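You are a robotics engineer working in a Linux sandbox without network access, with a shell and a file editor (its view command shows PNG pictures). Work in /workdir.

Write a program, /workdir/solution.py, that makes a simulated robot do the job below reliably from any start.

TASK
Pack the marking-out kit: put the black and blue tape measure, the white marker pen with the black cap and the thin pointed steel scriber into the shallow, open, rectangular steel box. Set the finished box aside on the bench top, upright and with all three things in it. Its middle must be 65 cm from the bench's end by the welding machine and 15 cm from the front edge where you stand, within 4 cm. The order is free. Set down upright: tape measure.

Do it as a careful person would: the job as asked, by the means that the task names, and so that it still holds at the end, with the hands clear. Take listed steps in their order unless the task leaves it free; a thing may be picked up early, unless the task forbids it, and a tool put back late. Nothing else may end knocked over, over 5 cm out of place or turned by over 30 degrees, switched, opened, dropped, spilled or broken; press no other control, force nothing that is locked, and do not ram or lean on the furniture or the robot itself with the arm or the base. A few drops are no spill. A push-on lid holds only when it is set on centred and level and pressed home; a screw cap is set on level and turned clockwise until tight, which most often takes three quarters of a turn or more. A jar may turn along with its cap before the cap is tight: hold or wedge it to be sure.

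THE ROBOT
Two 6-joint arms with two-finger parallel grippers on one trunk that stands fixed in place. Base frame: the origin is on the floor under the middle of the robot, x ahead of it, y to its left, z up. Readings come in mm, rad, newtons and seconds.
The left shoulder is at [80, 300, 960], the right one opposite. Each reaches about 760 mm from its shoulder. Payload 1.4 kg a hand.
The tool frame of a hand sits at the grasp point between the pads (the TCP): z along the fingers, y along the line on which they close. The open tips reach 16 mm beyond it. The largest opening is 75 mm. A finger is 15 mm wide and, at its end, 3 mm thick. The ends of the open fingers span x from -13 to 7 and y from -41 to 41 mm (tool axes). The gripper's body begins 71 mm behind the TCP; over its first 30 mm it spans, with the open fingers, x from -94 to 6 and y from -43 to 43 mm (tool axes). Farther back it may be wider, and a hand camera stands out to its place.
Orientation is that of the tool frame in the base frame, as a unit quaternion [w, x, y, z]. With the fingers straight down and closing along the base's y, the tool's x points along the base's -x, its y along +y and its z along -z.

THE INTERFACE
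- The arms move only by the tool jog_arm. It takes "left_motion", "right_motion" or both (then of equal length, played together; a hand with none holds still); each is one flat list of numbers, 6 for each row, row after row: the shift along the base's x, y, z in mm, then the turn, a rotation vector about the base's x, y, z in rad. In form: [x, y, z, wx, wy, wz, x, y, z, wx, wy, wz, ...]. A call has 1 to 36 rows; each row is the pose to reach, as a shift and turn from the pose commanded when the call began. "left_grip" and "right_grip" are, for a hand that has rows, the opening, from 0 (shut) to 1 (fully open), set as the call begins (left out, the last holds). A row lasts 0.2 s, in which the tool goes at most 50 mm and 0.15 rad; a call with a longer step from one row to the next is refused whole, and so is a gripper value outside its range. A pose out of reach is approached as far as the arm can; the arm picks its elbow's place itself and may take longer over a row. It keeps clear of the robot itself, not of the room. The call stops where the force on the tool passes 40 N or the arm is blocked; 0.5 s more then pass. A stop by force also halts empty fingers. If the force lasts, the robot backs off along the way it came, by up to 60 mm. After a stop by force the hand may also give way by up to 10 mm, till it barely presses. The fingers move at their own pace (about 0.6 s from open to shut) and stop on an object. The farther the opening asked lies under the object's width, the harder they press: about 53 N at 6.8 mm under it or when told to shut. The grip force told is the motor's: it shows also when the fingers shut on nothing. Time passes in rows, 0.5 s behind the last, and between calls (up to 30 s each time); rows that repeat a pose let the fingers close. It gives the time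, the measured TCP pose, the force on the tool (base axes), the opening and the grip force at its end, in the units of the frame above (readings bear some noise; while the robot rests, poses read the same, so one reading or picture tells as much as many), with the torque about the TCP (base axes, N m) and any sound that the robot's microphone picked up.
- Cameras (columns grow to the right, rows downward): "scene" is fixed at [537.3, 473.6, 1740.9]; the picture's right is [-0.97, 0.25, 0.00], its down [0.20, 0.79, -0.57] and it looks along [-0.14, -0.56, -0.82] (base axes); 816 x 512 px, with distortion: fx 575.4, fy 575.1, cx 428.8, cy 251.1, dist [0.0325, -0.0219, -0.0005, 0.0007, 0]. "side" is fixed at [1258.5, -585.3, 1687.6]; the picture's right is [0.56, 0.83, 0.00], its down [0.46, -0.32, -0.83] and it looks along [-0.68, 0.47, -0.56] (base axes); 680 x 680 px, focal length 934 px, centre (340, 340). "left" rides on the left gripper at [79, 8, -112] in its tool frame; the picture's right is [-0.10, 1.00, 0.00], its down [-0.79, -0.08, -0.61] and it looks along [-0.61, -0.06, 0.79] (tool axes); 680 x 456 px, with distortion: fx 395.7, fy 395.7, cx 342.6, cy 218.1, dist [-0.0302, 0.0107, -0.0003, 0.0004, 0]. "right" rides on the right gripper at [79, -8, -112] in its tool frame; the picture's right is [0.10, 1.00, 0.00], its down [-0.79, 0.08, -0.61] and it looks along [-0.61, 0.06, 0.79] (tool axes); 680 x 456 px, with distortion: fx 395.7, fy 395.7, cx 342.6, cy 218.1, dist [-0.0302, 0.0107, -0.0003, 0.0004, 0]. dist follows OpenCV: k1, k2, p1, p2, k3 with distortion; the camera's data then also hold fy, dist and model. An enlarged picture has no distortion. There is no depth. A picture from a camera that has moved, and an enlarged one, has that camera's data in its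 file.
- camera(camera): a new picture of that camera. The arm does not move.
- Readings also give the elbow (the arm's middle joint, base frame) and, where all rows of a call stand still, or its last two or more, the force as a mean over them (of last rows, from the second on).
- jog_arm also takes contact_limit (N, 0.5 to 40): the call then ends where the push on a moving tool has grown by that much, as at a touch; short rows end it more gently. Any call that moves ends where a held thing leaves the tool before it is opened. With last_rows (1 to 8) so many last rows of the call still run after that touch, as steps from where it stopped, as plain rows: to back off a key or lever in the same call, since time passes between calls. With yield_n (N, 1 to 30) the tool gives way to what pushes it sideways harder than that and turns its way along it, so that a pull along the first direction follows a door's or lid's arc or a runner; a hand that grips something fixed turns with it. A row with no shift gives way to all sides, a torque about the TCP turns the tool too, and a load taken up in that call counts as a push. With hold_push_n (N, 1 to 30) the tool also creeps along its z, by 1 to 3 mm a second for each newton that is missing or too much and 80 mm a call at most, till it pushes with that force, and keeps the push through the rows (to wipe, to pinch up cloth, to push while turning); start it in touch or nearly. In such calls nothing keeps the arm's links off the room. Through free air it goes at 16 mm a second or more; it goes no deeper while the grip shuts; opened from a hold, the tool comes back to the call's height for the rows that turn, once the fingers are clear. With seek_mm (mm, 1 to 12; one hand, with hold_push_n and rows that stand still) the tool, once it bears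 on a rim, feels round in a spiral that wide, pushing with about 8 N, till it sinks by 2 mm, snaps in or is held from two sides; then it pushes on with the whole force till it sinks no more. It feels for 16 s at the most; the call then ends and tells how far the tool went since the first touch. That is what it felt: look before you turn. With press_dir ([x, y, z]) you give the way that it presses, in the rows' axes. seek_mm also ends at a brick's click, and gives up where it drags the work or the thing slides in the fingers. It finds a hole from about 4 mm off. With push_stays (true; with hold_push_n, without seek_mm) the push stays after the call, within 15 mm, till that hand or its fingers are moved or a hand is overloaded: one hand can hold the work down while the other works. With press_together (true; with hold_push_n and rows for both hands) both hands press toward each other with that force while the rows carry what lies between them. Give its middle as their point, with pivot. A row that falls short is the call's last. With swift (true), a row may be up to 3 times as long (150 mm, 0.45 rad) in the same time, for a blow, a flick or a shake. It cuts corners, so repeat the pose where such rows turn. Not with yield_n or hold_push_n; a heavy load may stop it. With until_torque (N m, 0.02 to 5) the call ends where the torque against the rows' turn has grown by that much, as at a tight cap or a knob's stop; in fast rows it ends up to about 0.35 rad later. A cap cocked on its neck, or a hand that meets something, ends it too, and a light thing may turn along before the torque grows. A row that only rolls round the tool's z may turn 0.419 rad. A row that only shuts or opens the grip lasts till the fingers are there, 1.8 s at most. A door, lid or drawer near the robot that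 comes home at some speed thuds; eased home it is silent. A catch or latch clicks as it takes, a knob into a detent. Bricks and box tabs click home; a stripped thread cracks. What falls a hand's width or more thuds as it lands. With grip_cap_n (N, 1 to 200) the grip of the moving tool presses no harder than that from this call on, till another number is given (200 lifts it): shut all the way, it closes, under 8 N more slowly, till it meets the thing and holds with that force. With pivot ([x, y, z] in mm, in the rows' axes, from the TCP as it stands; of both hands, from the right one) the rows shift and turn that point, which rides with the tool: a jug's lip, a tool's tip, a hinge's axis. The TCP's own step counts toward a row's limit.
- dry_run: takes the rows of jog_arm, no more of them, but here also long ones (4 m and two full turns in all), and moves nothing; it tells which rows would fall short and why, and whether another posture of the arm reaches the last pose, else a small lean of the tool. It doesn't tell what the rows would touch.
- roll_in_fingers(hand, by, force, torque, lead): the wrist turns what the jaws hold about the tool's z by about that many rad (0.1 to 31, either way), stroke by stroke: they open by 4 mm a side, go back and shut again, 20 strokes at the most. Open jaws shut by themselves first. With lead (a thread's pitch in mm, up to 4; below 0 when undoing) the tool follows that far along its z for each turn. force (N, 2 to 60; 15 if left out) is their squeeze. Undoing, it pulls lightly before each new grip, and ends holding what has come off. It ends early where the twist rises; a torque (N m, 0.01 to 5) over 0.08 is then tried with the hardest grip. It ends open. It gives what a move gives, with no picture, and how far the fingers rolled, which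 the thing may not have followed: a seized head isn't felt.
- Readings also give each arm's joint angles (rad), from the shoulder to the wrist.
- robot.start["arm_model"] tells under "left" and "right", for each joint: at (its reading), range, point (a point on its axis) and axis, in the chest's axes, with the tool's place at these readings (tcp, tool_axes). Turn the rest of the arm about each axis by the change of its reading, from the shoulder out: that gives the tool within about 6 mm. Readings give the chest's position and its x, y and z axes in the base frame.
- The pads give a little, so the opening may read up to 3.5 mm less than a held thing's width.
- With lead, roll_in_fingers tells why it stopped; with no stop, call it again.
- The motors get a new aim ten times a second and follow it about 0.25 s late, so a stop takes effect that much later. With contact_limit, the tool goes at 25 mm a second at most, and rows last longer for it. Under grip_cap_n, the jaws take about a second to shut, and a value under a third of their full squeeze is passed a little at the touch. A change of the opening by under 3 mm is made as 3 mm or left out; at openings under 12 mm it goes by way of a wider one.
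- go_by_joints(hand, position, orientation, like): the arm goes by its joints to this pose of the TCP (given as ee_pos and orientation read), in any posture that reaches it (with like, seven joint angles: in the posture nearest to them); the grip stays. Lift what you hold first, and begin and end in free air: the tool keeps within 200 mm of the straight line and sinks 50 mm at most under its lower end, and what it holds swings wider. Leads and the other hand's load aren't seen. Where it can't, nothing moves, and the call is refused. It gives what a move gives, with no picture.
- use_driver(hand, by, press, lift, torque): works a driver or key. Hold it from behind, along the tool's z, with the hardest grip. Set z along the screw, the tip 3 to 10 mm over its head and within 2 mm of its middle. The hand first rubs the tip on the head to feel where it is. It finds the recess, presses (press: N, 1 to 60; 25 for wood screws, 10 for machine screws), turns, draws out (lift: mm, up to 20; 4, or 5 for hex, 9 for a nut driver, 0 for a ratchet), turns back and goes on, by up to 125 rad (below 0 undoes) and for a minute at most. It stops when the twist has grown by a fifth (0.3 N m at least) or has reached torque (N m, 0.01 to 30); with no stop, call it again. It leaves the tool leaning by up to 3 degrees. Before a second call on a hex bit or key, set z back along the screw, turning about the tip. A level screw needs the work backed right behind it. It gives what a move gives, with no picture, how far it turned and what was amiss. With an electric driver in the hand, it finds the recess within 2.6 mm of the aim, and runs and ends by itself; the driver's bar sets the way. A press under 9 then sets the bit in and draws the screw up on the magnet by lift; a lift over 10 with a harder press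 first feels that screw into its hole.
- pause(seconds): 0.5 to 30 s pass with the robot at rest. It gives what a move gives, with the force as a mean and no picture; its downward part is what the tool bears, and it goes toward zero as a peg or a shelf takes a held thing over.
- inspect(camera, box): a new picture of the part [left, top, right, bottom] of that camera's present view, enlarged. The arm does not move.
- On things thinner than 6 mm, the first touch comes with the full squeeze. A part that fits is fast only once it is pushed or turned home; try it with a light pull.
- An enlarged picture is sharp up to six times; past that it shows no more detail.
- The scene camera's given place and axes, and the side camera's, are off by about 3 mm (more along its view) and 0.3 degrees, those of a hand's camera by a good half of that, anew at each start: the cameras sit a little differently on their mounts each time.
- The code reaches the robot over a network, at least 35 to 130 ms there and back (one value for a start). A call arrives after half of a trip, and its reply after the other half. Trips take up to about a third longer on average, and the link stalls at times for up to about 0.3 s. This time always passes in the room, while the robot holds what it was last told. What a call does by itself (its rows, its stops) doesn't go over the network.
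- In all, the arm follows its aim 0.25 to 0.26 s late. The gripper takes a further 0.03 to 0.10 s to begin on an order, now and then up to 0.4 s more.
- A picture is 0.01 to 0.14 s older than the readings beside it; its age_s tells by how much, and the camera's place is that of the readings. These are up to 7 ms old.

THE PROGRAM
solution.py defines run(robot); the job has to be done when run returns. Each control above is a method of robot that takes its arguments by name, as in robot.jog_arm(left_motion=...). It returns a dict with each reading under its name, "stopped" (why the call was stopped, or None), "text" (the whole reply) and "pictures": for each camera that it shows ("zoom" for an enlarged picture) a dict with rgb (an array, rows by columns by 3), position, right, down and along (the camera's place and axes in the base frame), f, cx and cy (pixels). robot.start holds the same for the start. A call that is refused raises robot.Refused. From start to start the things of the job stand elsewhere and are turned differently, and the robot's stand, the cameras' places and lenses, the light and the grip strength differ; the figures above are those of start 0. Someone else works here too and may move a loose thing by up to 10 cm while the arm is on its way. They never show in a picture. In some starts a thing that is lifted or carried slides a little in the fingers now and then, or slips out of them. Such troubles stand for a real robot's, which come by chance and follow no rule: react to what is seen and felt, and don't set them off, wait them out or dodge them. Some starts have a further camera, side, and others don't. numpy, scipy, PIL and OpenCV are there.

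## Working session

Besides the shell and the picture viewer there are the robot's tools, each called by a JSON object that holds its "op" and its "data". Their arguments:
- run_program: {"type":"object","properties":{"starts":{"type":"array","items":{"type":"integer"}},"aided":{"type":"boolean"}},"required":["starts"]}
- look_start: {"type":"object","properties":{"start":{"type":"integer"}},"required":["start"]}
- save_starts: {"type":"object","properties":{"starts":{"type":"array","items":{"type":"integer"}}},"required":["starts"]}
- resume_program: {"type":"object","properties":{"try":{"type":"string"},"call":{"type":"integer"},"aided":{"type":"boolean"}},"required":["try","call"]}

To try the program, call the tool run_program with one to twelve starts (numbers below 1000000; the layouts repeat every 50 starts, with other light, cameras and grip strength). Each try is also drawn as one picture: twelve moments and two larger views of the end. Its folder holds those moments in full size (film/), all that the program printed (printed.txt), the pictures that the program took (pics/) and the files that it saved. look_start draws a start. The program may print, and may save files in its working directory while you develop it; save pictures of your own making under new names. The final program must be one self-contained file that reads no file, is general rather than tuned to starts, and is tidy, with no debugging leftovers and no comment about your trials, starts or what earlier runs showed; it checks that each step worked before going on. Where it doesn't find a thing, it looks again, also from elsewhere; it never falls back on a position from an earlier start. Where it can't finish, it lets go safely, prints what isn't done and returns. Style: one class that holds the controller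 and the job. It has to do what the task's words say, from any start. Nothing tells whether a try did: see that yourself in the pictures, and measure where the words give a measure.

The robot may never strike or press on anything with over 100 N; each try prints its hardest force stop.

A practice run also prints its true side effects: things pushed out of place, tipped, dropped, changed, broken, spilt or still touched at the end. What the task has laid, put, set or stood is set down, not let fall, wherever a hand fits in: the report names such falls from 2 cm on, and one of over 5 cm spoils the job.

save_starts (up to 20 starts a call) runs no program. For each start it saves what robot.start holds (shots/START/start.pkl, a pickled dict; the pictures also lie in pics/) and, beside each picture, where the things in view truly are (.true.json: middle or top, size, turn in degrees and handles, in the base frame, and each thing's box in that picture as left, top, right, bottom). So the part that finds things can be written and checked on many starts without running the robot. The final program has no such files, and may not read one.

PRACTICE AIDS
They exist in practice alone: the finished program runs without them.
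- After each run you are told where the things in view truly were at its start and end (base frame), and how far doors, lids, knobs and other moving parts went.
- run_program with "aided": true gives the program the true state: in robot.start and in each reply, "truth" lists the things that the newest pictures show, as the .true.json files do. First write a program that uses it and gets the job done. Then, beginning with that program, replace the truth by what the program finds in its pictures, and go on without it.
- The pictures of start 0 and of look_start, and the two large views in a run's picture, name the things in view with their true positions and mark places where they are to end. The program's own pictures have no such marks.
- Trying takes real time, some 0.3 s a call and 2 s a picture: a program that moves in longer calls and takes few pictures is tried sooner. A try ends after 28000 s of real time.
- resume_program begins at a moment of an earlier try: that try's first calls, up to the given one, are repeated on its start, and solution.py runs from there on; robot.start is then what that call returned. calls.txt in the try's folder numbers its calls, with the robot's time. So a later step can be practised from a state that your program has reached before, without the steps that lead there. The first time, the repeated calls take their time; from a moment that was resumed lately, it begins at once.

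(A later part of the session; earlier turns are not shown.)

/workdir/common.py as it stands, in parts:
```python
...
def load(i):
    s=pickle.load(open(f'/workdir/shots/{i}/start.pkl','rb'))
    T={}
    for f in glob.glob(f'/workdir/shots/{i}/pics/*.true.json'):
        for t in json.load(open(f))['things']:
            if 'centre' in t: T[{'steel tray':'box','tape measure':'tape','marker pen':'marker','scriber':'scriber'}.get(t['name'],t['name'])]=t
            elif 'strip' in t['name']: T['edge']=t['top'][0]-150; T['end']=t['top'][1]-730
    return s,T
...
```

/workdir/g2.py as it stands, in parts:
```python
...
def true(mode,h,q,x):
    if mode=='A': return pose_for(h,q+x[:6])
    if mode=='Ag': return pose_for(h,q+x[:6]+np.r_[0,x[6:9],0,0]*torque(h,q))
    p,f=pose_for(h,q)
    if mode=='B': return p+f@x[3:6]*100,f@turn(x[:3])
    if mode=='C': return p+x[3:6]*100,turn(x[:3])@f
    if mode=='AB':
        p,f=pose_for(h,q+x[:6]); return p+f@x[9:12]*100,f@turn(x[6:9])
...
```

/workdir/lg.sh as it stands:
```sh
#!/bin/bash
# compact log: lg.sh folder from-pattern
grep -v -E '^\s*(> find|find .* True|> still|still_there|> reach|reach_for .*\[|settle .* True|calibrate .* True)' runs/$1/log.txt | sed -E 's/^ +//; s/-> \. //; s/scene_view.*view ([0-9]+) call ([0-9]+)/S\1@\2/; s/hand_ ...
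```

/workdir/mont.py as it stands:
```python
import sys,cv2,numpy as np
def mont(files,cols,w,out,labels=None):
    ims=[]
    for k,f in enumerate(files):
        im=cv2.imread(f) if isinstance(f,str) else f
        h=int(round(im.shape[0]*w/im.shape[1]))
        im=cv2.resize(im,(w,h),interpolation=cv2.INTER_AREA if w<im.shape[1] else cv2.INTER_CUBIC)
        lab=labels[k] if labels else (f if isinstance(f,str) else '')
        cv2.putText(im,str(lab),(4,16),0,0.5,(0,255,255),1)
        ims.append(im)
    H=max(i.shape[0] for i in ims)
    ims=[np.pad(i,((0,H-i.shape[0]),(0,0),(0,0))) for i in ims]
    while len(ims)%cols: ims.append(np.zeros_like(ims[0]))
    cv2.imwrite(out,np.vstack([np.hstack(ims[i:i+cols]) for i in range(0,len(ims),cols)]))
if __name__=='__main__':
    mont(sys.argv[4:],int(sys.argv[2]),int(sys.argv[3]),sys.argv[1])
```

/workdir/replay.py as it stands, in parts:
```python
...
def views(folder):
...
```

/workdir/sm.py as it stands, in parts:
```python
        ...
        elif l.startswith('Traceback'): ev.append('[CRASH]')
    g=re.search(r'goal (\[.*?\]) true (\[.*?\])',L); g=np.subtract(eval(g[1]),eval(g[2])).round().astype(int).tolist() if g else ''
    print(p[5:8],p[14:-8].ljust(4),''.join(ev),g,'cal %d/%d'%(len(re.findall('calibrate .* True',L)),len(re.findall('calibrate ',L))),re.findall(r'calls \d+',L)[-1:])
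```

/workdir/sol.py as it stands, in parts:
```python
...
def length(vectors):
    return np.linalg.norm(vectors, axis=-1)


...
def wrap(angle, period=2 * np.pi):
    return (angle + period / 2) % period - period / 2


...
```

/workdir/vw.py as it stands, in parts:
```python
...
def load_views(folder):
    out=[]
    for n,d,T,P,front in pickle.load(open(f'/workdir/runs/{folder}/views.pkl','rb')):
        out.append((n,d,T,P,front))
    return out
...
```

View /workdir/runs/026_start261/film.png

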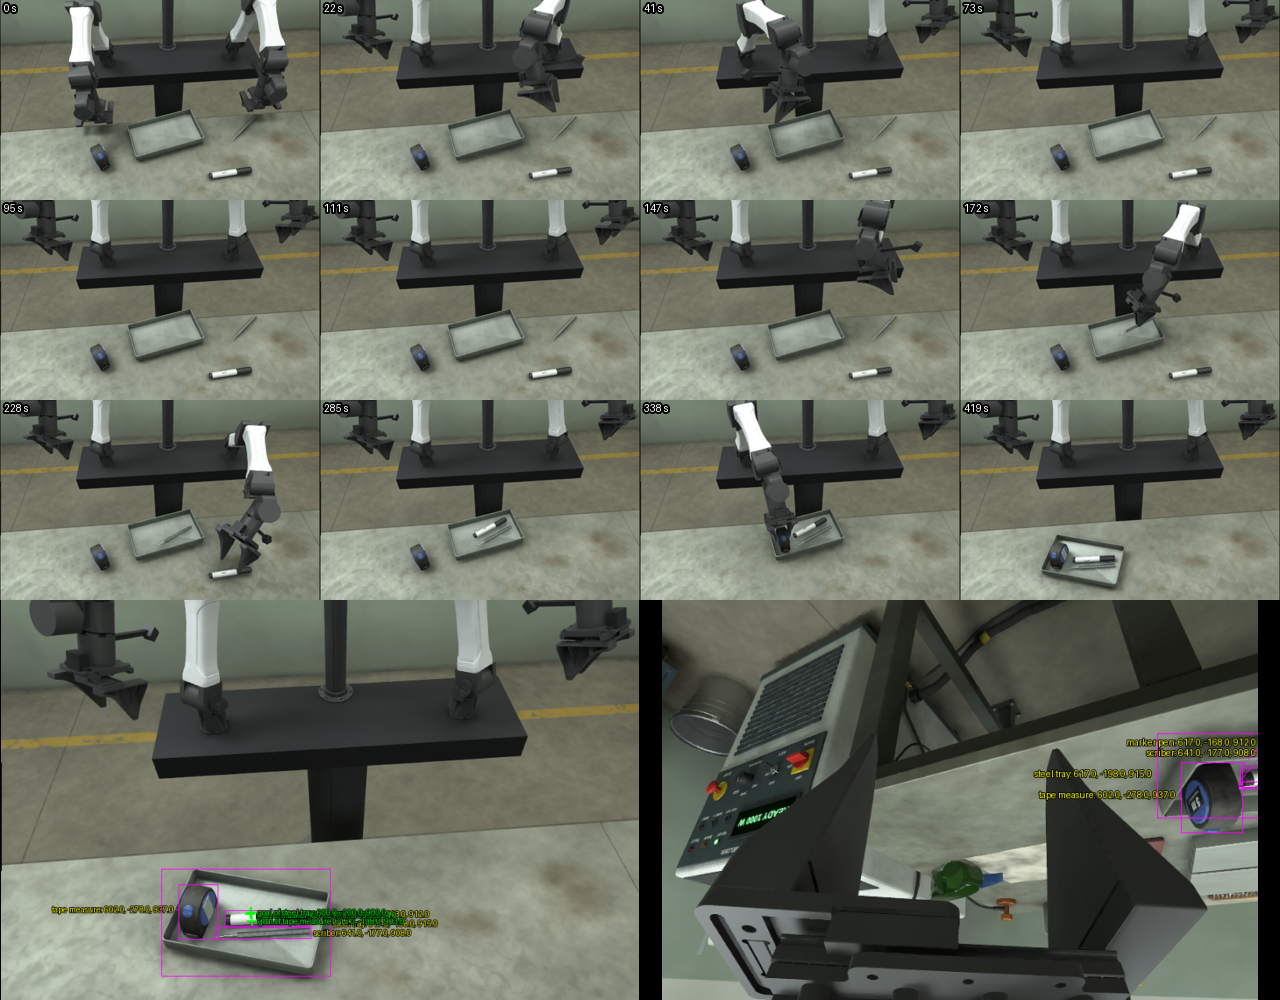

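```bash
cd /workdir && cat > t6.py <<'EOF'
from vw import *
import glob,re,json
N={'steel tray':'box','tape measure':'tape','marker pen':'marker','scriber':'scriber'}
def first(n):
    out={}
    for p in glob.glob(f'shots/{n%50}/pics/*.true.json'):
        d=json.load(open(p)); d=d if isinstance(d,list) else d.get('things',d)
        for t in d:
            if t['name'] in N and 'centre' in t: out[N[t['name']]]=np.array(t['centre'][:2])
    return out
for p in sorted(glob.glob('runs/0*/views.pkl')):
    f=p.split('/')[1]
    if f[:3]<sys.argv[1]: continue
    V=load_views(f); S=first(int(f[9:]))
    if not V: continue
    for name in S:
        if name in V[0][2] and length(V[0][2][name][:2]-S[name])>8: print(f,name,S[name],V[0][2][name].round())
    a,b=V[0][2].get('box'),V[-1][2].get('box')
    if a is not None and abs(wrap(a[2]-b[2]))>.55: print('   turned',f,np.degrees(wrap(a[2]-b[2])).round())
EOF
python3 t6.py 016
```

```text
   turned 018_start175 59.0
```

{"op": "run_program", "data": {"starts": [262,263,264,265,266,267,268,269,270,271,272,273]}}

```text
start 262: the program ran to its end; ended at 470 s after 199 calls; force stops 0; side effects: none; picture: runs/027_start262/film.png
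truly, at the start (base frame, mm): tape measure middle [558.0, -271.0, 933.0], turned -26.0 degrees; steel tray top [449.0, -74.0, 903.0], turned -72.0 degrees; scriber middle [375.0, 240.0, 905.0], turned 86.0 degrees; steel tray middle [449.0, -74.0, 915.0], turned -72.0 degrees; marker pen middle [636.0, 40.0, 909.0], turned -161.0 degrees; front strip on the welding bench top [500.0, -120.0, 900.0], turned -90.0 degrees
truly, at the end (base frame, mm): tape measure middle [515.0, -264.0, 937.0], turned 20.0 degrees; steel tray top [501.0, -190.0, 903.0], turned -71.0 degrees; scriber middle [509.0, -150.0, 908.0], turned 125.0 degrees; steel tray middle [501.0, -190.0, 915.0], turned -71.0 degrees; marker pen middle [453.0, -160.0, 913.0], turned -62.0 degrees; front strip on the welding bench top [500.0, -120.0, 900.0], turned -90.0 degrees
The kit is packed and set aside.

start 263: the program ran to its end; ended at 434 s after 206 calls; force stops 0; side effects: none; picture: runs/027_start263/film.png
truly, at the start (base frame, mm): tape measure middle [538.0, -218.0, 933.0], turned -64.0 degrees; steel tray top [460.0, -3.0, 903.0], turned 177.0 degrees; scriber middle [525.0, 302.0, 905.0], turned -103.0 degrees; steel tray middle [460.0, -3.0, 915.0], turned 177.0 degrees; marker pen middle [622.0, 278.0, 909.0], turned -66.0 degrees; front strip on the welding bench top [500.0, -20.0, 900.0], turned -90.0 degrees
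truly, at the end (base frame, mm): tape measure middle [454.0, -126.0, 937.0], turned -4.0 degrees; steel tray top [507.0, -97.0, 903.0], turned 177.0 degrees; scriber middle [497.0, -86.0, 908.0], turned 177.0 degrees; steel tray middle [507.0, -97.0, 915.0], turned 177.0 degrees; marker pen middle [537.0, -57.0, 913.0], turned -4.0 degrees; front strip on the welding bench top [500.0, -20.0, 900.0], turned -90.0 degrees
The kit is packed and set aside.

start 264: the program ran to its end; ended at 394 s after 178 calls; force stops 0; side effects: none; picture: runs/027_start264/film.png
truly, at the start (base frame, mm): tape measure middle [473.0, -339.0, 933.0], turned -121.0 degrees; steel tray top [493.0, -73.0, 903.0], turned 120.0 degrees; scriber middle [474.0, 232.0, 905.0], turned -60.0 degrees; steel tray middle [493.0, -73.0, 915.0], turned 120.0 degrees; marker pen middle [532.0, 116.0, 909.0], turned -167.0 degrees; front strip on the welding bench top [500.0, -170.0, 900.0], turned -90.0 degrees
truly, at the end (base frame, mm): tape measure middle [553.0, -336.0, 937.0], turned -147.0 degrees; steel tray top [506.0, -272.0, 903.0], turned 121.0 degrees; scriber middle [511.0, -241.0, 908.0], turned -43.0 degrees; steel tray middle [506.0, -272.0, 915.0], turned 121.0 degrees; marker pen middle [470.0, -265.0, 913.0], turned 129.0 degrees; front strip on the welding bench top [500.0, -170.0, 900.0], turned -90.0 degrees
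The kit is packed and set aside.

start 265: the program ran to its end; ended at 408 s after 191 calls; force stops 0; side effects: none; picture: runs/027_start265/film.png
truly, at the start (base frame, mm): tape measure middle [402.0, -200.0, 933.0], turned 51.0 degrees; steel tray top [450.0, -20.0, 903.0], turned -90.0 degrees; scriber middle [468.0, 290.0, 905.0], turned -25.0 degrees; steel tray middle [450.0, -20.0, 915.0], turned -90.0 degrees; marker pen middle [608.0, 151.0, 909.0], turned -18.0 degrees; front strip on the welding bench top [500.0, -120.0, 900.0], turned -90.0 degrees
truly, at the end (base frame, mm): tape measure middle [508.0, -285.0, 937.0], turned 0.0 degrees; steel tray top [503.0, -206.0, 903.0], turned -90.0 degrees; scriber middle [481.0, -181.0, 908.0], turned 75.0 degrees; steel tray middle [503.0, -206.0, 915.0], turned -90.0 degrees; marker pen middle [536.0, -174.0, 913.0], turned -91.0 degrees; front strip on the welding bench top [500.0, -120.0, 900.0], turned -90.0 degrees
The kit is packed and set aside.

start 266: the program ran to its end; ended at 387 s after 181 calls; force stops 0; side effects: none; picture: runs/027_start266/film.png
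truly, at the start (base frame, mm): tape measure middle [650.0, -303.0, 933.0], turned -163.0 degrees; steel tray top [579.0, -17.0, 903.0], turned -86.0 degrees; scriber middle [479.0, 285.0, 905.0], turned -90.0 degrees; steel tray middle [579.0, -17.0, 915.0], turned -86.0 degrees; marker pen middle [588.0, 161.0, 909.0], turned 158.0 degrees; front strip on the welding bench top [600.0, -120.0, 900.0], turned -90.0 degrees
truly, at the end (base frame, mm): tape measure middle [582.0, -272.0, 937.0], turned 169.0 degrees; steel tray top [606.0, -196.0, 903.0], turned -101.0 degrees; scriber middle [582.0, -166.0, 908.0], turned -86.0 degrees; steel tray middle [606.0, -196.0, 915.0], turned -101.0 degrees; marker pen middle [621.0, -163.0, 913.0], turned 93.0 degrees; front strip on the welding bench top [600.0, -120.0, 900.0], turned -90.0 degrees
The kit is packed and set aside.

start 267: the program ran to its end; ended at 576 s after 265 calls; force stops 0; side effects: none; picture: runs/027_start267/film.png
truly, at the start (base frame, mm): tape measure middle [656.0, -191.0, 933.0], turned 40.0 degrees; steel tray top [528.0, -10.0, 903.0], turned 82.0 degrees; scriber middle [542.0, 271.0, 905.0], turned -116.0 degrees; steel tray middle [528.0, -10.0, 915.0], turned 82.0 degrees; marker pen middle [654.0, 111.0, 909.0], turned -96.0 degrees; front strip on the welding bench top [600.0, -120.0, 900.0], turned -90.0 degrees
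truly, at the end (base frame, mm): tape measure middle [586.0, -277.0, 937.0], turned -12.0 degrees; steel tray top [605.0, -199.0, 903.0], turned 78.0 degrees; scriber middle [630.0, -173.0, 908.0], turned 90.0 degrees; steel tray middle [605.0, -199.0, 915.0], turned 78.0 degrees; marker pen middle [617.0, -175.0, 913.0], turned -92.0 degrees; front strip on the welding bench top [600.0, -120.0, 900.0], turned -90.0 degrees
Not done: the scriber isn't seen in the box.

start 268: the program ran to its end; ended at 458 s after 217 calls; force stops 0; side effects: none; picture: runs/027_start268/film.png
truly, at the start (base frame, mm): tape measure middle [437.0, -299.0, 933.0], turned -100.0 degrees; steel tray top [529.0, -87.0, 903.0], turned -180.0 degrees; scriber middle [459.0, 218.0, 905.0], turned -13.0 degrees; steel tray middle [529.0, -87.0, 915.0], turned -180.0 degrees; marker pen middle [631.0, 69.0, 909.0], turned 178.0 degrees; front strip on the welding bench top [500.0, -120.0, 900.0], turned -90.0 degrees
truly, at the end (base frame, mm): tape measure middle [432.0, -196.0, 937.0], turned -92.0 degrees; steel tray top [511.0, -204.0, 903.0], turned 179.0 degrees; scriber middle [544.0, -182.0, 908.0], turned -17.0 degrees; steel tray middle [511.0, -204.0, 915.0], turned 179.0 degrees; marker pen middle [541.0, -220.0, 913.0], turned 165.0 degrees; front strip on the welding bench top [500.0, -120.0, 900.0], turned -90.0 degrees
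The kit is packed and set aside.

start 269: the program ran to its end; ended at 469 s after 215 calls; force stops 0; side effects: none; picture: runs/027_start269/film.png
truly, at the start (base frame, mm): tape measure middle [335.0, -302.0, 933.0], turned 110.0 degrees; steel tray top [422.0, -31.0, 903.0], turned -97.0 degrees; scriber middle [359.0, 158.0, 905.0], turned 148.0 degrees; steel tray middle [422.0, -31.0, 915.0], turned -97.0 degrees; marker pen middle [585.0, 185.0, 909.0], turned 131.0 degrees; front strip on the welding bench top [450.0, -120.0, 900.0], turned -90.0 degrees
truly, at the end (base frame, mm): tape measure middle [464.0, -286.0, 937.0], turned -8.0 degrees; steel tray top [462.0, -211.0, 903.0], turned -98.0 degrees; scriber middle [485.0, -183.0, 908.0], turned 97.0 degrees; steel tray middle [462.0, -211.0, 915.0], turned -98.0 degrees; marker pen middle [447.0, -175.0, 913.0], turned 97.0 degrees; front strip on the welding bench top [450.0, -120.0, 900.0], turned -90.0 degrees
The kit is packed and set aside.

start 270: the program ran to its end; ended at 446 s after 204 calls; force stops 0; side effects: none; picture: runs/027_start270/film.png
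truly, at the start (base frame, mm): tape measure middle [620.0, -237.0, 933.0], turned 7.0 degrees; steel tray top [586.0, -5.0, 903.0], turned 106.0 degrees; scriber middle [600.0, 230.0, 905.0], turned -90.0 degrees; steel tray middle [586.0, -5.0, 915.0], turned 106.0 degrees; marker pen middle [647.0, 258.0, 909.0], turned -75.0 degrees; front strip on the welding bench top [650.0, -70.0, 900.0], turned -90.0 degrees
truly, at the end (base frame, mm): tape measure middle [707.0, -220.0, 937.0], turned 32.0 degrees; steel tray top [668.0, -153.0, 903.0], turned 122.0 degrees; scriber middle [676.0, -119.0, 908.0], turned -45.0 degrees; steel tray middle [668.0, -153.0, 915.0], turned 122.0 degrees; marker pen middle [645.0, -134.0, 913.0], turned -51.0 degrees; front strip on the welding bench top [650.0, -70.0, 900.0], turned -90.0 degrees
The kit is packed and set aside.

start 271: the program ran to its end; ended at 413 s after 186 calls; force stops 0; side effects: none; picture: runs/027_start271/film.png
truly, at the start (base frame, mm): tape measure middle [437.0, -364.0, 933.0], turned 57.0 degrees; steel tray top [450.0, -20.0, 903.0], turned -90.0 degrees; scriber middle [527.0, 128.0, 905.0], turned -174.0 degrees; steel tray middle [450.0, -20.0, 915.0], turned -90.0 degrees; marker pen middle [553.0, 242.0, 909.0], turned -93.0 degrees; front strip on the welding bench top [500.0, -120.0, 900.0], turned -90.0 degrees; cotton rag middle [762.0, -582.0, 901.0], its own corners [[637.0, -484.0, 901.0], [663.0, -701.0, 901.0], [879.0, -677.0, 901.0], [856.0, -460.0, 901.0]], 100% lying open
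truly, at the end (base frame, mm): tape measure middle [491.0, -279.0, 937.0], turned 1.0 degrees; steel tray top [507.0, -199.0, 903.0], turned -90.0 degrees; scriber middle [527.0, -165.0, 908.0], turned 104.0 degrees; steel tray middle [507.0, -199.0, 915.0], turned -90.0 degrees; marker pen middle [486.0, -164.0, 913.0], turned -76.0 degrees; front strip on the welding bench top [500.0, -120.0, 900.0], turned -90.0 degrees
The kit is packed and set aside.

start 272: the program ran to its end; ended at 464 s after 219 calls; force stops 0; side effects: none; picture: runs/027_start272/film.png
truly, at the start (base frame, mm): tape measure middle [567.0, -262.0, 933.0], turned 29.0 degrees; steel tray top [489.0, -69.0, 903.0], turned -9.0 degrees; scriber middle [403.0, 277.0, 905.0], turned -59.0 degrees; steel tray middle [489.0, -69.0, 915.0], turned -9.0 degrees; marker pen middle [512.0, 171.0, 909.0], turned -95.0 degrees; front strip on the welding bench top [500.0, -120.0, 900.0], turned -90.0 degrees
truly, at the end (base frame, mm): tape measure middle [430.0, -186.0, 937.0], turned 85.0 degrees; steel tray top [510.0, -199.0, 903.0], turned -7.0 degrees; scriber middle [541.0, -192.0, 908.0], turned -23.0 degrees; steel tray middle [510.0, -199.0, 915.0], turned -7.0 degrees; marker pen middle [532.0, -248.0, 912.0], turned -15.0 degrees; front strip on the welding bench top [500.0, -120.0, 900.0], turned -90.0 degrees
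The kit is packed and set aside.

start 273: the program ran to its end; ended at 406 s after 190 calls; force stops 0; side effects: none; picture: runs/027_start273/film.png
truly, at the start (base frame, mm): tape measure middle [551.0, -355.0, 933.0], turned -28.0 degrees; steel tray top [457.0, -132.0, 903.0], turned -178.0 degrees; scriber middle [490.0, 137.0, 905.0], turned 53.0 degrees; steel tray middle [457.0, -132.0, 915.0], turned -178.0 degrees; marker pen middle [618.0, 103.0, 909.0], turned 55.0 degrees; front strip on the welding bench top [500.0, -170.0, 900.0], turned -90.0 degrees
truly, at the end (base frame, mm): tape measure middle [436.0, -236.0, 937.0], turned 92.0 degrees; steel tray top [509.0, -246.0, 903.0], turned -178.0 degrees; scriber middle [504.0, -285.0, 908.0], turned 2.0 degrees; steel tray middle [509.0, -246.0, 915.0], turned -178.0 degrees; marker pen middle [537.0, -234.0, 913.0], turned -21.0 degrees; front strip on the welding bench top [500.0, -170.0, 900.0], turned -90.0 degrees
The kit is packed and set aside.
```

```bash
cd /workdir && sed -i "s/g=np.subtract(eval(g\[1\]),eval(g\[2\]))/g=np.subtract(eval(g[1]),eval(g[2]))/" sm.py; python3 sm.py '027*'; ./lg.sh 027_start267 'pack scriber' 1200 | head -32
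```

```text
027 262   S-32 S+1+0 M+1+7 T-3 B  cal 25/33 ['calls 199']
027 263   S-8(22) S-5-2 M-7-7 T+1 B  cal 27/30 ['calls 206']
027 264   S+0+3 M-1+0 T+1 B  cal 22/32 ['calls 178']
027 265   S[gone][noreach] S+1+6 M-1+1 T+0 B  cal 29/29 ['calls 191']
027 266   S-2-1 M-5-2 T+2 B  cal 24/30 ['calls 181']
027 267   S-0-1 M-5 M-7+6 T[gone][nodown]+6 B B[lost scriber]  cal 35/39 ['calls 265']
027 268   S-2 S-2-0 M-5[gone][nodown]-3 T[slip]~ T+1 B  cal 28/36 ['calls 217']
027 269   S+2+11 S+5+1 M-1+1 T+5 B  cal 29/32 ['calls 215']
027 270   S[gone][noreach] S+1+3 M-1+1 T+4 B  cal 24/32 ['calls 204']
027 271   S[gone][noreach] S-1[gone][nodown]+1 M-3+1 T-0 B  cal 26/34 ['calls 186']
027 272   S+1+1 M+1+4 T[slip]~ T[slip][nodown] T+3 B  cal 24/38 ['calls 219']
027 273   S-3[gone][nodown]-3 M-5-4 T+21 B  cal 28/30 ['calls 190']
> pack scriber call 42|S27@44|c box r130 0.97 0.73 0.63 [516.0, -7.9, 1.4]|S28@45|c scriber r130 0.94 0.80 0.68 [531.7, 277.6, 4.2]|S29@46|c marker r130 1.05 0.85 0.43 [646.3, 120.5, 4.6]|S30@47|c tape r130 1.08 1.04 0.75 rival 0.74 [646.8, -188.2, 0.7]
plan scriber 903.00 [531.7, 277.6, 4.2] cost 1.7 left pick 0.5 tilt 35 ahead -10 open 42 put [535.5, 19.4, 1.7]
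> carry scriber . call 47|Hl31@49|Hl32@51|refined scriber 0.72 [12.5, 17.0, 180.4]|S33@52|refined scriber 0.84 [1.09, -0.55, 0.0]|grip left 42.00 -> True F [1.2, 0.4, 2.0] open 42.0 call 53|touch [3.81, 0.26, -0.2] F [1.7, -3.0, 6.7]|grip left 0.00 -> True F [2.3, -1.7, 6.7] open 7.5 call 60|Hl34@64|refined box 0.62 [-0.12, -4.82, 1.4]|S35@65|refined box 0.82 [-1.33, 5.37, -1.0]|touch [2.54, -5.89, -0.86] F [8.5, -2.5, 6.3]|set_down -> True |grip left 21.00 -> True F [2.2, 1.4, 2.9] open 21.5 call 71|carry scriber -> None |S36@75|c box r130 0.96 0.87 0.64 [515.8, -7.9, 1.4]|Hl37@77|c scriber r70 0.88 0.57 0.42 [535.2, 14.6, 1.7]|pack scriber -> True 
> pack marker call 77|S38@79|c box r130 0.94 0.64 0.61 [519.0, -8.4, 1.4]|S39@80|c marker r130 1.05 0.85 0.42 [645.1, 120.6, 4.6]|S40@81|c tape r130 1.08 1.08 1.05 rival 0.75 [646.1, -187.6, 0.7]
plan marker 903.00 [645.1, 120.6, 4.6] cost 4.2 left pick 3.2 tilt 41 ahead -10 open 64 put [501.1, 24.6, 4.8]
> carry marker . call 81|Hl41@83|Hl42@85|refined marker 0.72 [-2.21, -0.73, -2.41]|grip left 64.00 -> True F [4.4, -1.1, 0.0] open 64.0 call 86|touch [1.12, -0.68, -4.83] F [7.2, -1.1, 6.0]|grip left 0.00 -> True F [-0.8, 0.8, 2.3] open 0.0 call 97|grip left 64.00 -> True F [-1.6, 1.4, 0.8] open 64.2 call 98|carry marker -> None |S43@102|c box r130 0.96 0.64 0.52 [513.2, -8.7, 1.4]|S44@103|c marker r130 0.91 0.78 0.40 [662.2, 120.7, 4.9]|S45@104|c tape r130 1.08 1.08 0.75 rival 0.74 [644.5, -187.2, 0.7]
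plan marker 903.00 [662.2, 120.7, 4.9] cost 3.4 left pick 2.3 tilt 46 ahead 10 open 64 put [495.3, 24.3, 4.8]
> carry marker . call 104|Hl46@106|Hl47@108|refined marker 0.74 [-3.12, -2.57, 0.0]|grip left 64.00 -> True F [7.3, -1.1, 1.4] open 64.0 call 109|touch [-0.41, -1.72, -6.67] F [-3.5, 1.2, 4.4]|grip left 0.00 -> True F [5.9, -1.3, 4.5] open 15.2 call 116|calibrate left -> False [0.5, 3.7, -4.5, 7.8, -0.7, 2.4] scene [-5.2, 3.6, 4.0, 0.2, 0.5, 0.0]|calibrate left -> False [0.5, 3.7, -4.5, 7.8, -0.7, 2.4] scene [-5.2, 3.6, 4.0, 0.2, 0.5, 0.0]|Hl48@120|refined box 0.53 [2.5, -1.37, 1.4]|S49@121|refined box 0.83 [-1.47, 4.46, -1.4]|touch [-1.75, -1.17, 5.68] F [2.2, 0.3, 5.7]|set_down -> True |grip left 30.00 -> True F [0.1, 0.7, 1.7] open 30.2 call 129|carry marker -> None |S50@133|c box r130 0.94 0.63 0.62 [514.1, -8.9, 1.4]|Hl51@135|c marker r70 1.10 0.80 0.35 [491.0, 17.2, 4.8]|pack marker -> True 
> pack tape call 135|S52@137|c box r130 0.94 0.64 0.63 [517.4, -8.9, 1.4]|S53@138|c tape r130 1.08 1.04 0.75 rival 0.74 [644.5, -187.2, 0.7]
plan tape 903.00 [644.5, -187.2, 0.7] cost 1.3 right pick 0.6 tilt 41 ahead 0 open 75 put [506.3, -88.1, 6.1]
> carry tape . call 138|Hr54@140|Hr55@142|refined tape 0.82 [-6.0, -10.1, -6.8]|grip right 75.00 -> True F [5.5, 0.9, 1.5] open 75.0 call 143|grip right 0.00 -> True F [1.9, 0.8, 3.4] open 32.0 call 155|Hr56@159|refined box 0.27 [3.87, -2.66, 2.81]|S57@160|refined box 0.75 [0.0, 0.0, 0.4]|set_down -> False |S58@162|c box r130 0.94 0.65 0.47 [517.4, -8.9, 1.4]
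plan tape 903.00 [644.5, -187.2, 0.7] 5.00 cost 3.4 right pick 0.6 tilt 41 ahead 0 open 75 put [505.8, -88.0, 6.1]|Hr59@164|refined box 0.48 [4.04, -1.81, 2.81]|S60@165|refined box 0.76 [-0.59, 0.1, 0.4]|touch [0.8, 0.77, 6.02] F [1.9, 2.6, 3.8]|set_down -> True |grip right 43.00 -> True F [0.2, 0.3, 1.7] open 43.0 call 170|carry tape -> None |S61@174|c box r130 0.92 0.91 0.85 [517.2, -6.0, 1.4]|Hr62@176|c tape r70 0.95 0.92 0.56f rival 0.56 [503.1, -84.3, 3.0]|pack tape -> True 
> set_aside call 176|S63@178|c box r130 0.96 0.92 0.49 [519.4, 13.4, 1.4]
> shift_box [597.5, -194.8] call 178|Hr64@180|Hr65@182|refined box 0.34 [2.47, 2.35, 1.4]|S66@183|refined box 0.84 [0.59, -0.08, 1.0]|grip right 32.00 -> True F [0.6, 0.1, 0.5] open 32.0 call 184|grip right 0.00 -> True F [-3.1, -3.2, 0.6] open 2.8 call 192|grip right 32.00 -> True F [-6.0, 0.3, -0.7] open 32.0 call 200|shift_box [597.5, -194.8] -> True |S67@204|c box r130 0.94 0.94 0.87 [601.5, -188.8, 1.4]|set_aside -> True 
> pack scriber call 204|S68@205|c box r130 0.90 0.87 0.87 [609.3, -189.6, 1.4]|Hr69@207|c box r160 0.72 0.56 0.54 [590.7, -216.2, 1.4]|Hr70@209|c scriber r70 0.80 0.69 0.58 [621.0, -182.5, 4.7]|pack scriber -> True 
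> pack marker call 209|S71@211|c box r130 0.96 0.94 0.80 [596.7, -213.3, 1.4]|Hr72@213|c marker r70 0.98 0.84 0.35 [607.8, -194.8, 4.7]|pack marker -> True 
> pack tape call 213|S73@215|c box r130 0.96 0.90 0.84 [595.7, -217.3, 1.4]|Hr74@217|c tape r70 0.94 0.64 0.60f rival 0.60 [582.7, -293.4, 2.9]|pack tape -> True 
> set_aside call 217|S75@219|c box r130 0.95 0.90 0.83 [595.9, -218.0, 1.4]
> shift_box [598.2, -193.7] call 219|Hr76@221|calibrate right -> False [-0.8, 1.0, -2.9, 4.6, 2.1, 2.1] scene [-4.7, 2.8, 3.5, 0.3, 0.7, 0.1]|calibrate right -> False [-0.8, 1.0, -2.9, 4.6, 2.1, 2.1] scene [-4.7, 2.8, 3.5, 0.3, 0.7, 0.1]|Hr77@223|refined box 0.88 [7.8, 7.0, 0.4]|grip right 32.00 -> True F [-2.6, -1.0, 0.2] open 31.5 call 224|grip right 0.00 -> True F [-4.1, -0.6, 2.0] open 2.8 call 234|grip right 32.00 -> True F [-6.7, -1.8, 4.6] open 31.8 call 242|shift_box [598.2, -193.7] -> True |S78@246|c box r130 0.96 0.88 0.78 [593.5, -191.3, 1.4]|set_aside -> True 
> pack scriber call 246|S79@247|c box r130 0.97 0.87 0.79 [592.9, -192.1, 1.4]|Hr80@249|c scriber r70 0.48 0.43 0.24 [632.2, -173.2, 4.7]|S81@251|c scriber r130 0.37 0.32 0.31 [560.3, -220.1, 4.1]|Hr82@253|c scriber r160 0.26 0.26 0.26 [764.2, -120.7, 4.7]|Hr83@255|c scriber r160 0.47 0.39 0.29 [631.9, -178.3, 4.7]|find scriber -> False |pack scriber -> False 
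> pack marker call 255|S84@257|c box r130 0.97 0.97 0.88 [594.2, -191.1, 1.4]|Hr85@259|c marker r70 1.08 0.82 0.53 [603.7, -169.3, 4.7]|pack marker -> True 
> pack tape call 259|S86@261|c box r130 0.97 0.97 0.89 [594.0, -191.1, 1.4]|Hr87@263|c tape r70 0.79 0.64 0.61 rival 0.57 [577.6, -273.9, 3.0]|pack tape -> True 
> set_aside call 263|S88@265|c box r130 0.98 0.88 0.85 [594.3, -190.9, 1.4]|set_aside -> True 
END {'scriber': False, 'marker': True, 'tape': True, 'box': np.True_} calls 265|
```

```bash
cd /workdir && ./lg.sh 027_start262 'pack scriber' 1000 | head -5; ./lg.sh 027_start263 'pack scriber' 1000 | head -5;  ./lg.sh 027_start264 'set_aside' 700 | head -3; grep -h 'survey ->' runs/027_start26[2-4]/log.txt; cat b2.py; python3 b2.py 027_start267:61 027_start267:63 027_start267:68 027_start267:75
```

```text
> pack scriber call 44|S28@46|c box r130 1.02 0.81 0.49 [446.4, -74.2, 1.9]|S29@47|c scriber r130 0.91 0.70 0.63 [373.1, 236.4, 4.7]|S30@48|c marker r130 0.94 0.51 0.44 [633.7, 37.5, 3.5]|S31@49|c tape r130 1.04 1.03 0.56f rival 0.56 [558.2, -272.0, 2.7]
plan scriber 903.00 [373.1, 236.4, 4.7] cost 1.2 left pick 0.3 tilt 20 ahead -10 open 42 put [458.1, -38.6, 5.3]
> carry scriber . call 49|Hl32@51|Hl33@53|refined scriber 0.83 [1.0, 4.7, 178.5]|grip left 42.00 -> True F [-0.3, 0.1, 0.6] open 42.0 call 54|touch [-4.3, -0.3, -32.0] F [-1.9, 0.9, 3.7]|grip left 0.00 -> True F [0.9, 1.2, 1.2] open 0.0 call 60|grip left 42.00 -> True F [-1.4, -0.6, 1.5] open 42.3 call 61|carry scriber -> None |S34@64|c box r130 1.01 0.83 0.47 [445.2, -74.3, 1.9]|S35@65|c scriber r130 0.92 0.67 0.66 [371.8, 237.8, 1.5]|S36@66|c marker r130 0.94 0.50 0.44 [631.4, 36.7, 3.5]|S37@67|c tape r130 1.06 1.05 0.56f rival 0.56 [557.7, -273.0, 2.6]
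plan scriber 903.00 [371.8, 237.8, 1.5] cost 1.3 left pick 0.4 tilt 20 ahead -10 open 42 put [456.9, -38.7, 2.2]
> carry scriber . call 67|Hl38@69|Hl39@71|refined scriber 0.81 [2.66, 2.6, 0.0]|grip left 42.00 -> True F [-0.2, 1.2, 0.0] open 42.0 call 72|touch [3.56, -0.76, 0.7] F [2.9, 0.3, 7.2]|grip left 0.00 -> True F [-0.2, 0.0, 5.5] open 7.3 call 79|Hl40@83|refined box 0.73 [0.1, 8.3, 0.0]|S41@84|refined box 0.91 [-0.76, 0.38, 0.0]|touch [-2.36, 2.33, 0.28] F [5.5, -6.1, 6.9]|set_down -> True |grip left 21.00 -> True F [5.1, -5.2, 4.7] open 21.3 call 95|carry scriber -> None |S42@99|c box r130 0.98 0.46 0.44 [445.7, -73.8, 1.9]|Hr43@101|c scriber r70 0.86 0.81 0.44 [452.9, -34.0, 2.2]|pack scriber -> True 
> pack scriber call 42|S27@44|c box r130 0.98 0.97 0.51 [457.6, 2.1, -0.0]|S28@45|c scriber r130 0.89 0.70 0.18 [521.8, 305.1, 4.5]|S29@46|c tape r130 1.01 0.65f 0.64f rival 0.65 [536.0, -215.8, 2.1]|S30@47|c marker r130 1.02 0.54 0.39 [621.3, 281.6, 5.1]
plan scriber 903.00 [521.8, 305.1, 4.5] cost 1.5 left pick 0.2 tilt 20 ahead -10 open 42 put [488.3, 23.6, 9.1]
> carry scriber . call 47|Hl31@49|Hl32@51|refined scriber 0.78 [-0.5, 19.9, 179.7]|grip left 42.00 -> True F [-5.2, 0.3, -2.0] open 42.2 call 52|touch [-22.3, 1.9, -7.7] F [3.1, -1.2, 5.1]|grip left 0.00 -> True F [-6.9, 0.8, 1.0] open 0.0 call 66|grip left 42.00 -> True F [-8.5, 1.0, 1.2] open 42.2 call 67|carry scriber -> None |S33@71|c box r130 1.00 1.00 0.50 [455.5, 1.5, -0.0]|S34@72|c scriber r130 0.85 0.77 0.21 [500.7, 309.6, 4.3]|S35@73|c tape r130 1.02 0.63f 0.60 rival 0.63 [533.5, -215.5, 2.1]|S36@74|c marker r130 1.02 0.54 0.39 [618.8, 279.2, 5.1]
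plan scriber 903.00 [500.7, 309.6, 4.3] cost 2.4 left pick 0.1 tilt 10 ahead -10 open 42 put [445.7, 9.3, 3.1]
> carry scriber . call 74|Hl37@76|Hl38@78|refined scriber 0.71 [-1.93, 1.78, -1.72]|grip left 42.00 -> True F [-4.2, 0.4, -1.4] open 42.2 call 79|touch [2.41, 2.36, -5.24] F [3.5, -0.3, 6.9]|grip left 0.00 -> True F [1.5, -0.3, 6.4] open 8.5 call 88|Hl39@92|refined box 0.24 [-9.0, 0.3, -5.6]|S40@93|refined box 0.89 [-1.12, 1.59, 0.0]|touch [-2.03, 0.95, -2.34] F [5.1, -5.1, 5.7]|set_down -> True |grip left 21.00 -> True F [-0.6, 0.4, 2.0] open 21.4 call 97|carry scriber -> None |S41@101|c box r130 0.98 0.98 0.50 [455.0, 3.0, 3.1]|Hl42@103|c scriber r70 0.86 0.75 0.50 [446.0, 8.8, 3.1]|pack scriber -> True 
> set_aside call 140|S56@142|c box r130 1.02 0.78 0.78 [488.1, -77.7, 2.1]
> shift_box [503.0, -283.2] call 142|Hr57@144|Hr58@146|refined box 0.56 [0.05, -0.32, -2.01]|S59@147|refined box 0.85 [0.39, -1.86, 0.0]|grip right 32.00 -> True F [-0.3, -1.0, -0.5] open 31.7 call 148|grip right 0.00 -> True F [-4.7, -1.3, -0.9] open 2.9 call 153|grip right 32.00 -> True F [0.4, 0.9, 1.7] open 31.8 call 161|shift_box [503.0, -283.2] -> True |S60@165|c box r130 1.03 1.03 0.46 [499.4, -277.7, 2.1]|set_aside -> True 
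> pack scriber call 165|S61@166|c box r130 1.03 1.03 0.47 [499.7, -277.5, 2.1]|Hr62@168|c scriber r70 0.85 0.80 0.58 [501.3, -245.7, 5.5]|pack scriber -> True 
 survey -> True front 359.31 goal [509.3, -189.0] true None
 survey -> True front 356.98 goal [507.0, -94.0] true None
 survey -> True front 355.26 goal [505.3, -280.0] true None
from vw import *
import sol,os
if os.environ.get("VAR"): exec(open(os.environ["VAR"]).read(),sol.__dict__)
ims=[];labs=[]
for a in sys.argv[1:]:
    f,k=a.split(':'); V=load_views(f); _,d,T,P,front=V[int(k)]; j=KitPacker.__new__(KitPacker); j.places=dict(P); j.front=front
    v=mk(d); F=j.candidates('box',v,P['box'],130); im=cv2.imdecode(d['colour'],1)[:,:,::-1].copy()
    h=j.without_others(v,'box').hidden>0; im[h]=im[h]*.6+np.array([0,0,60])
    for (s,_,p),c in zip(F[:4],[(0,255,0),(0,255,255),(255,255,0),(255,0,255)]):
        u=pixels(v,placed(p[None,:3],np.array([(-1,-1,0),(1,-1,0),(1,1,0),(-1,1,0)])*np.array(SIZE['box'])/2+[0,0,930]))[0]; cv2.polylines(im,[u.astype(np.int32)],True,c,1)
    ims.append(im); labs.append(a[9:]+' '+' '.join('%.2f'%x[0] for x in F[:4]))
mont(ims,2,800,'v/a.png',labs)
```

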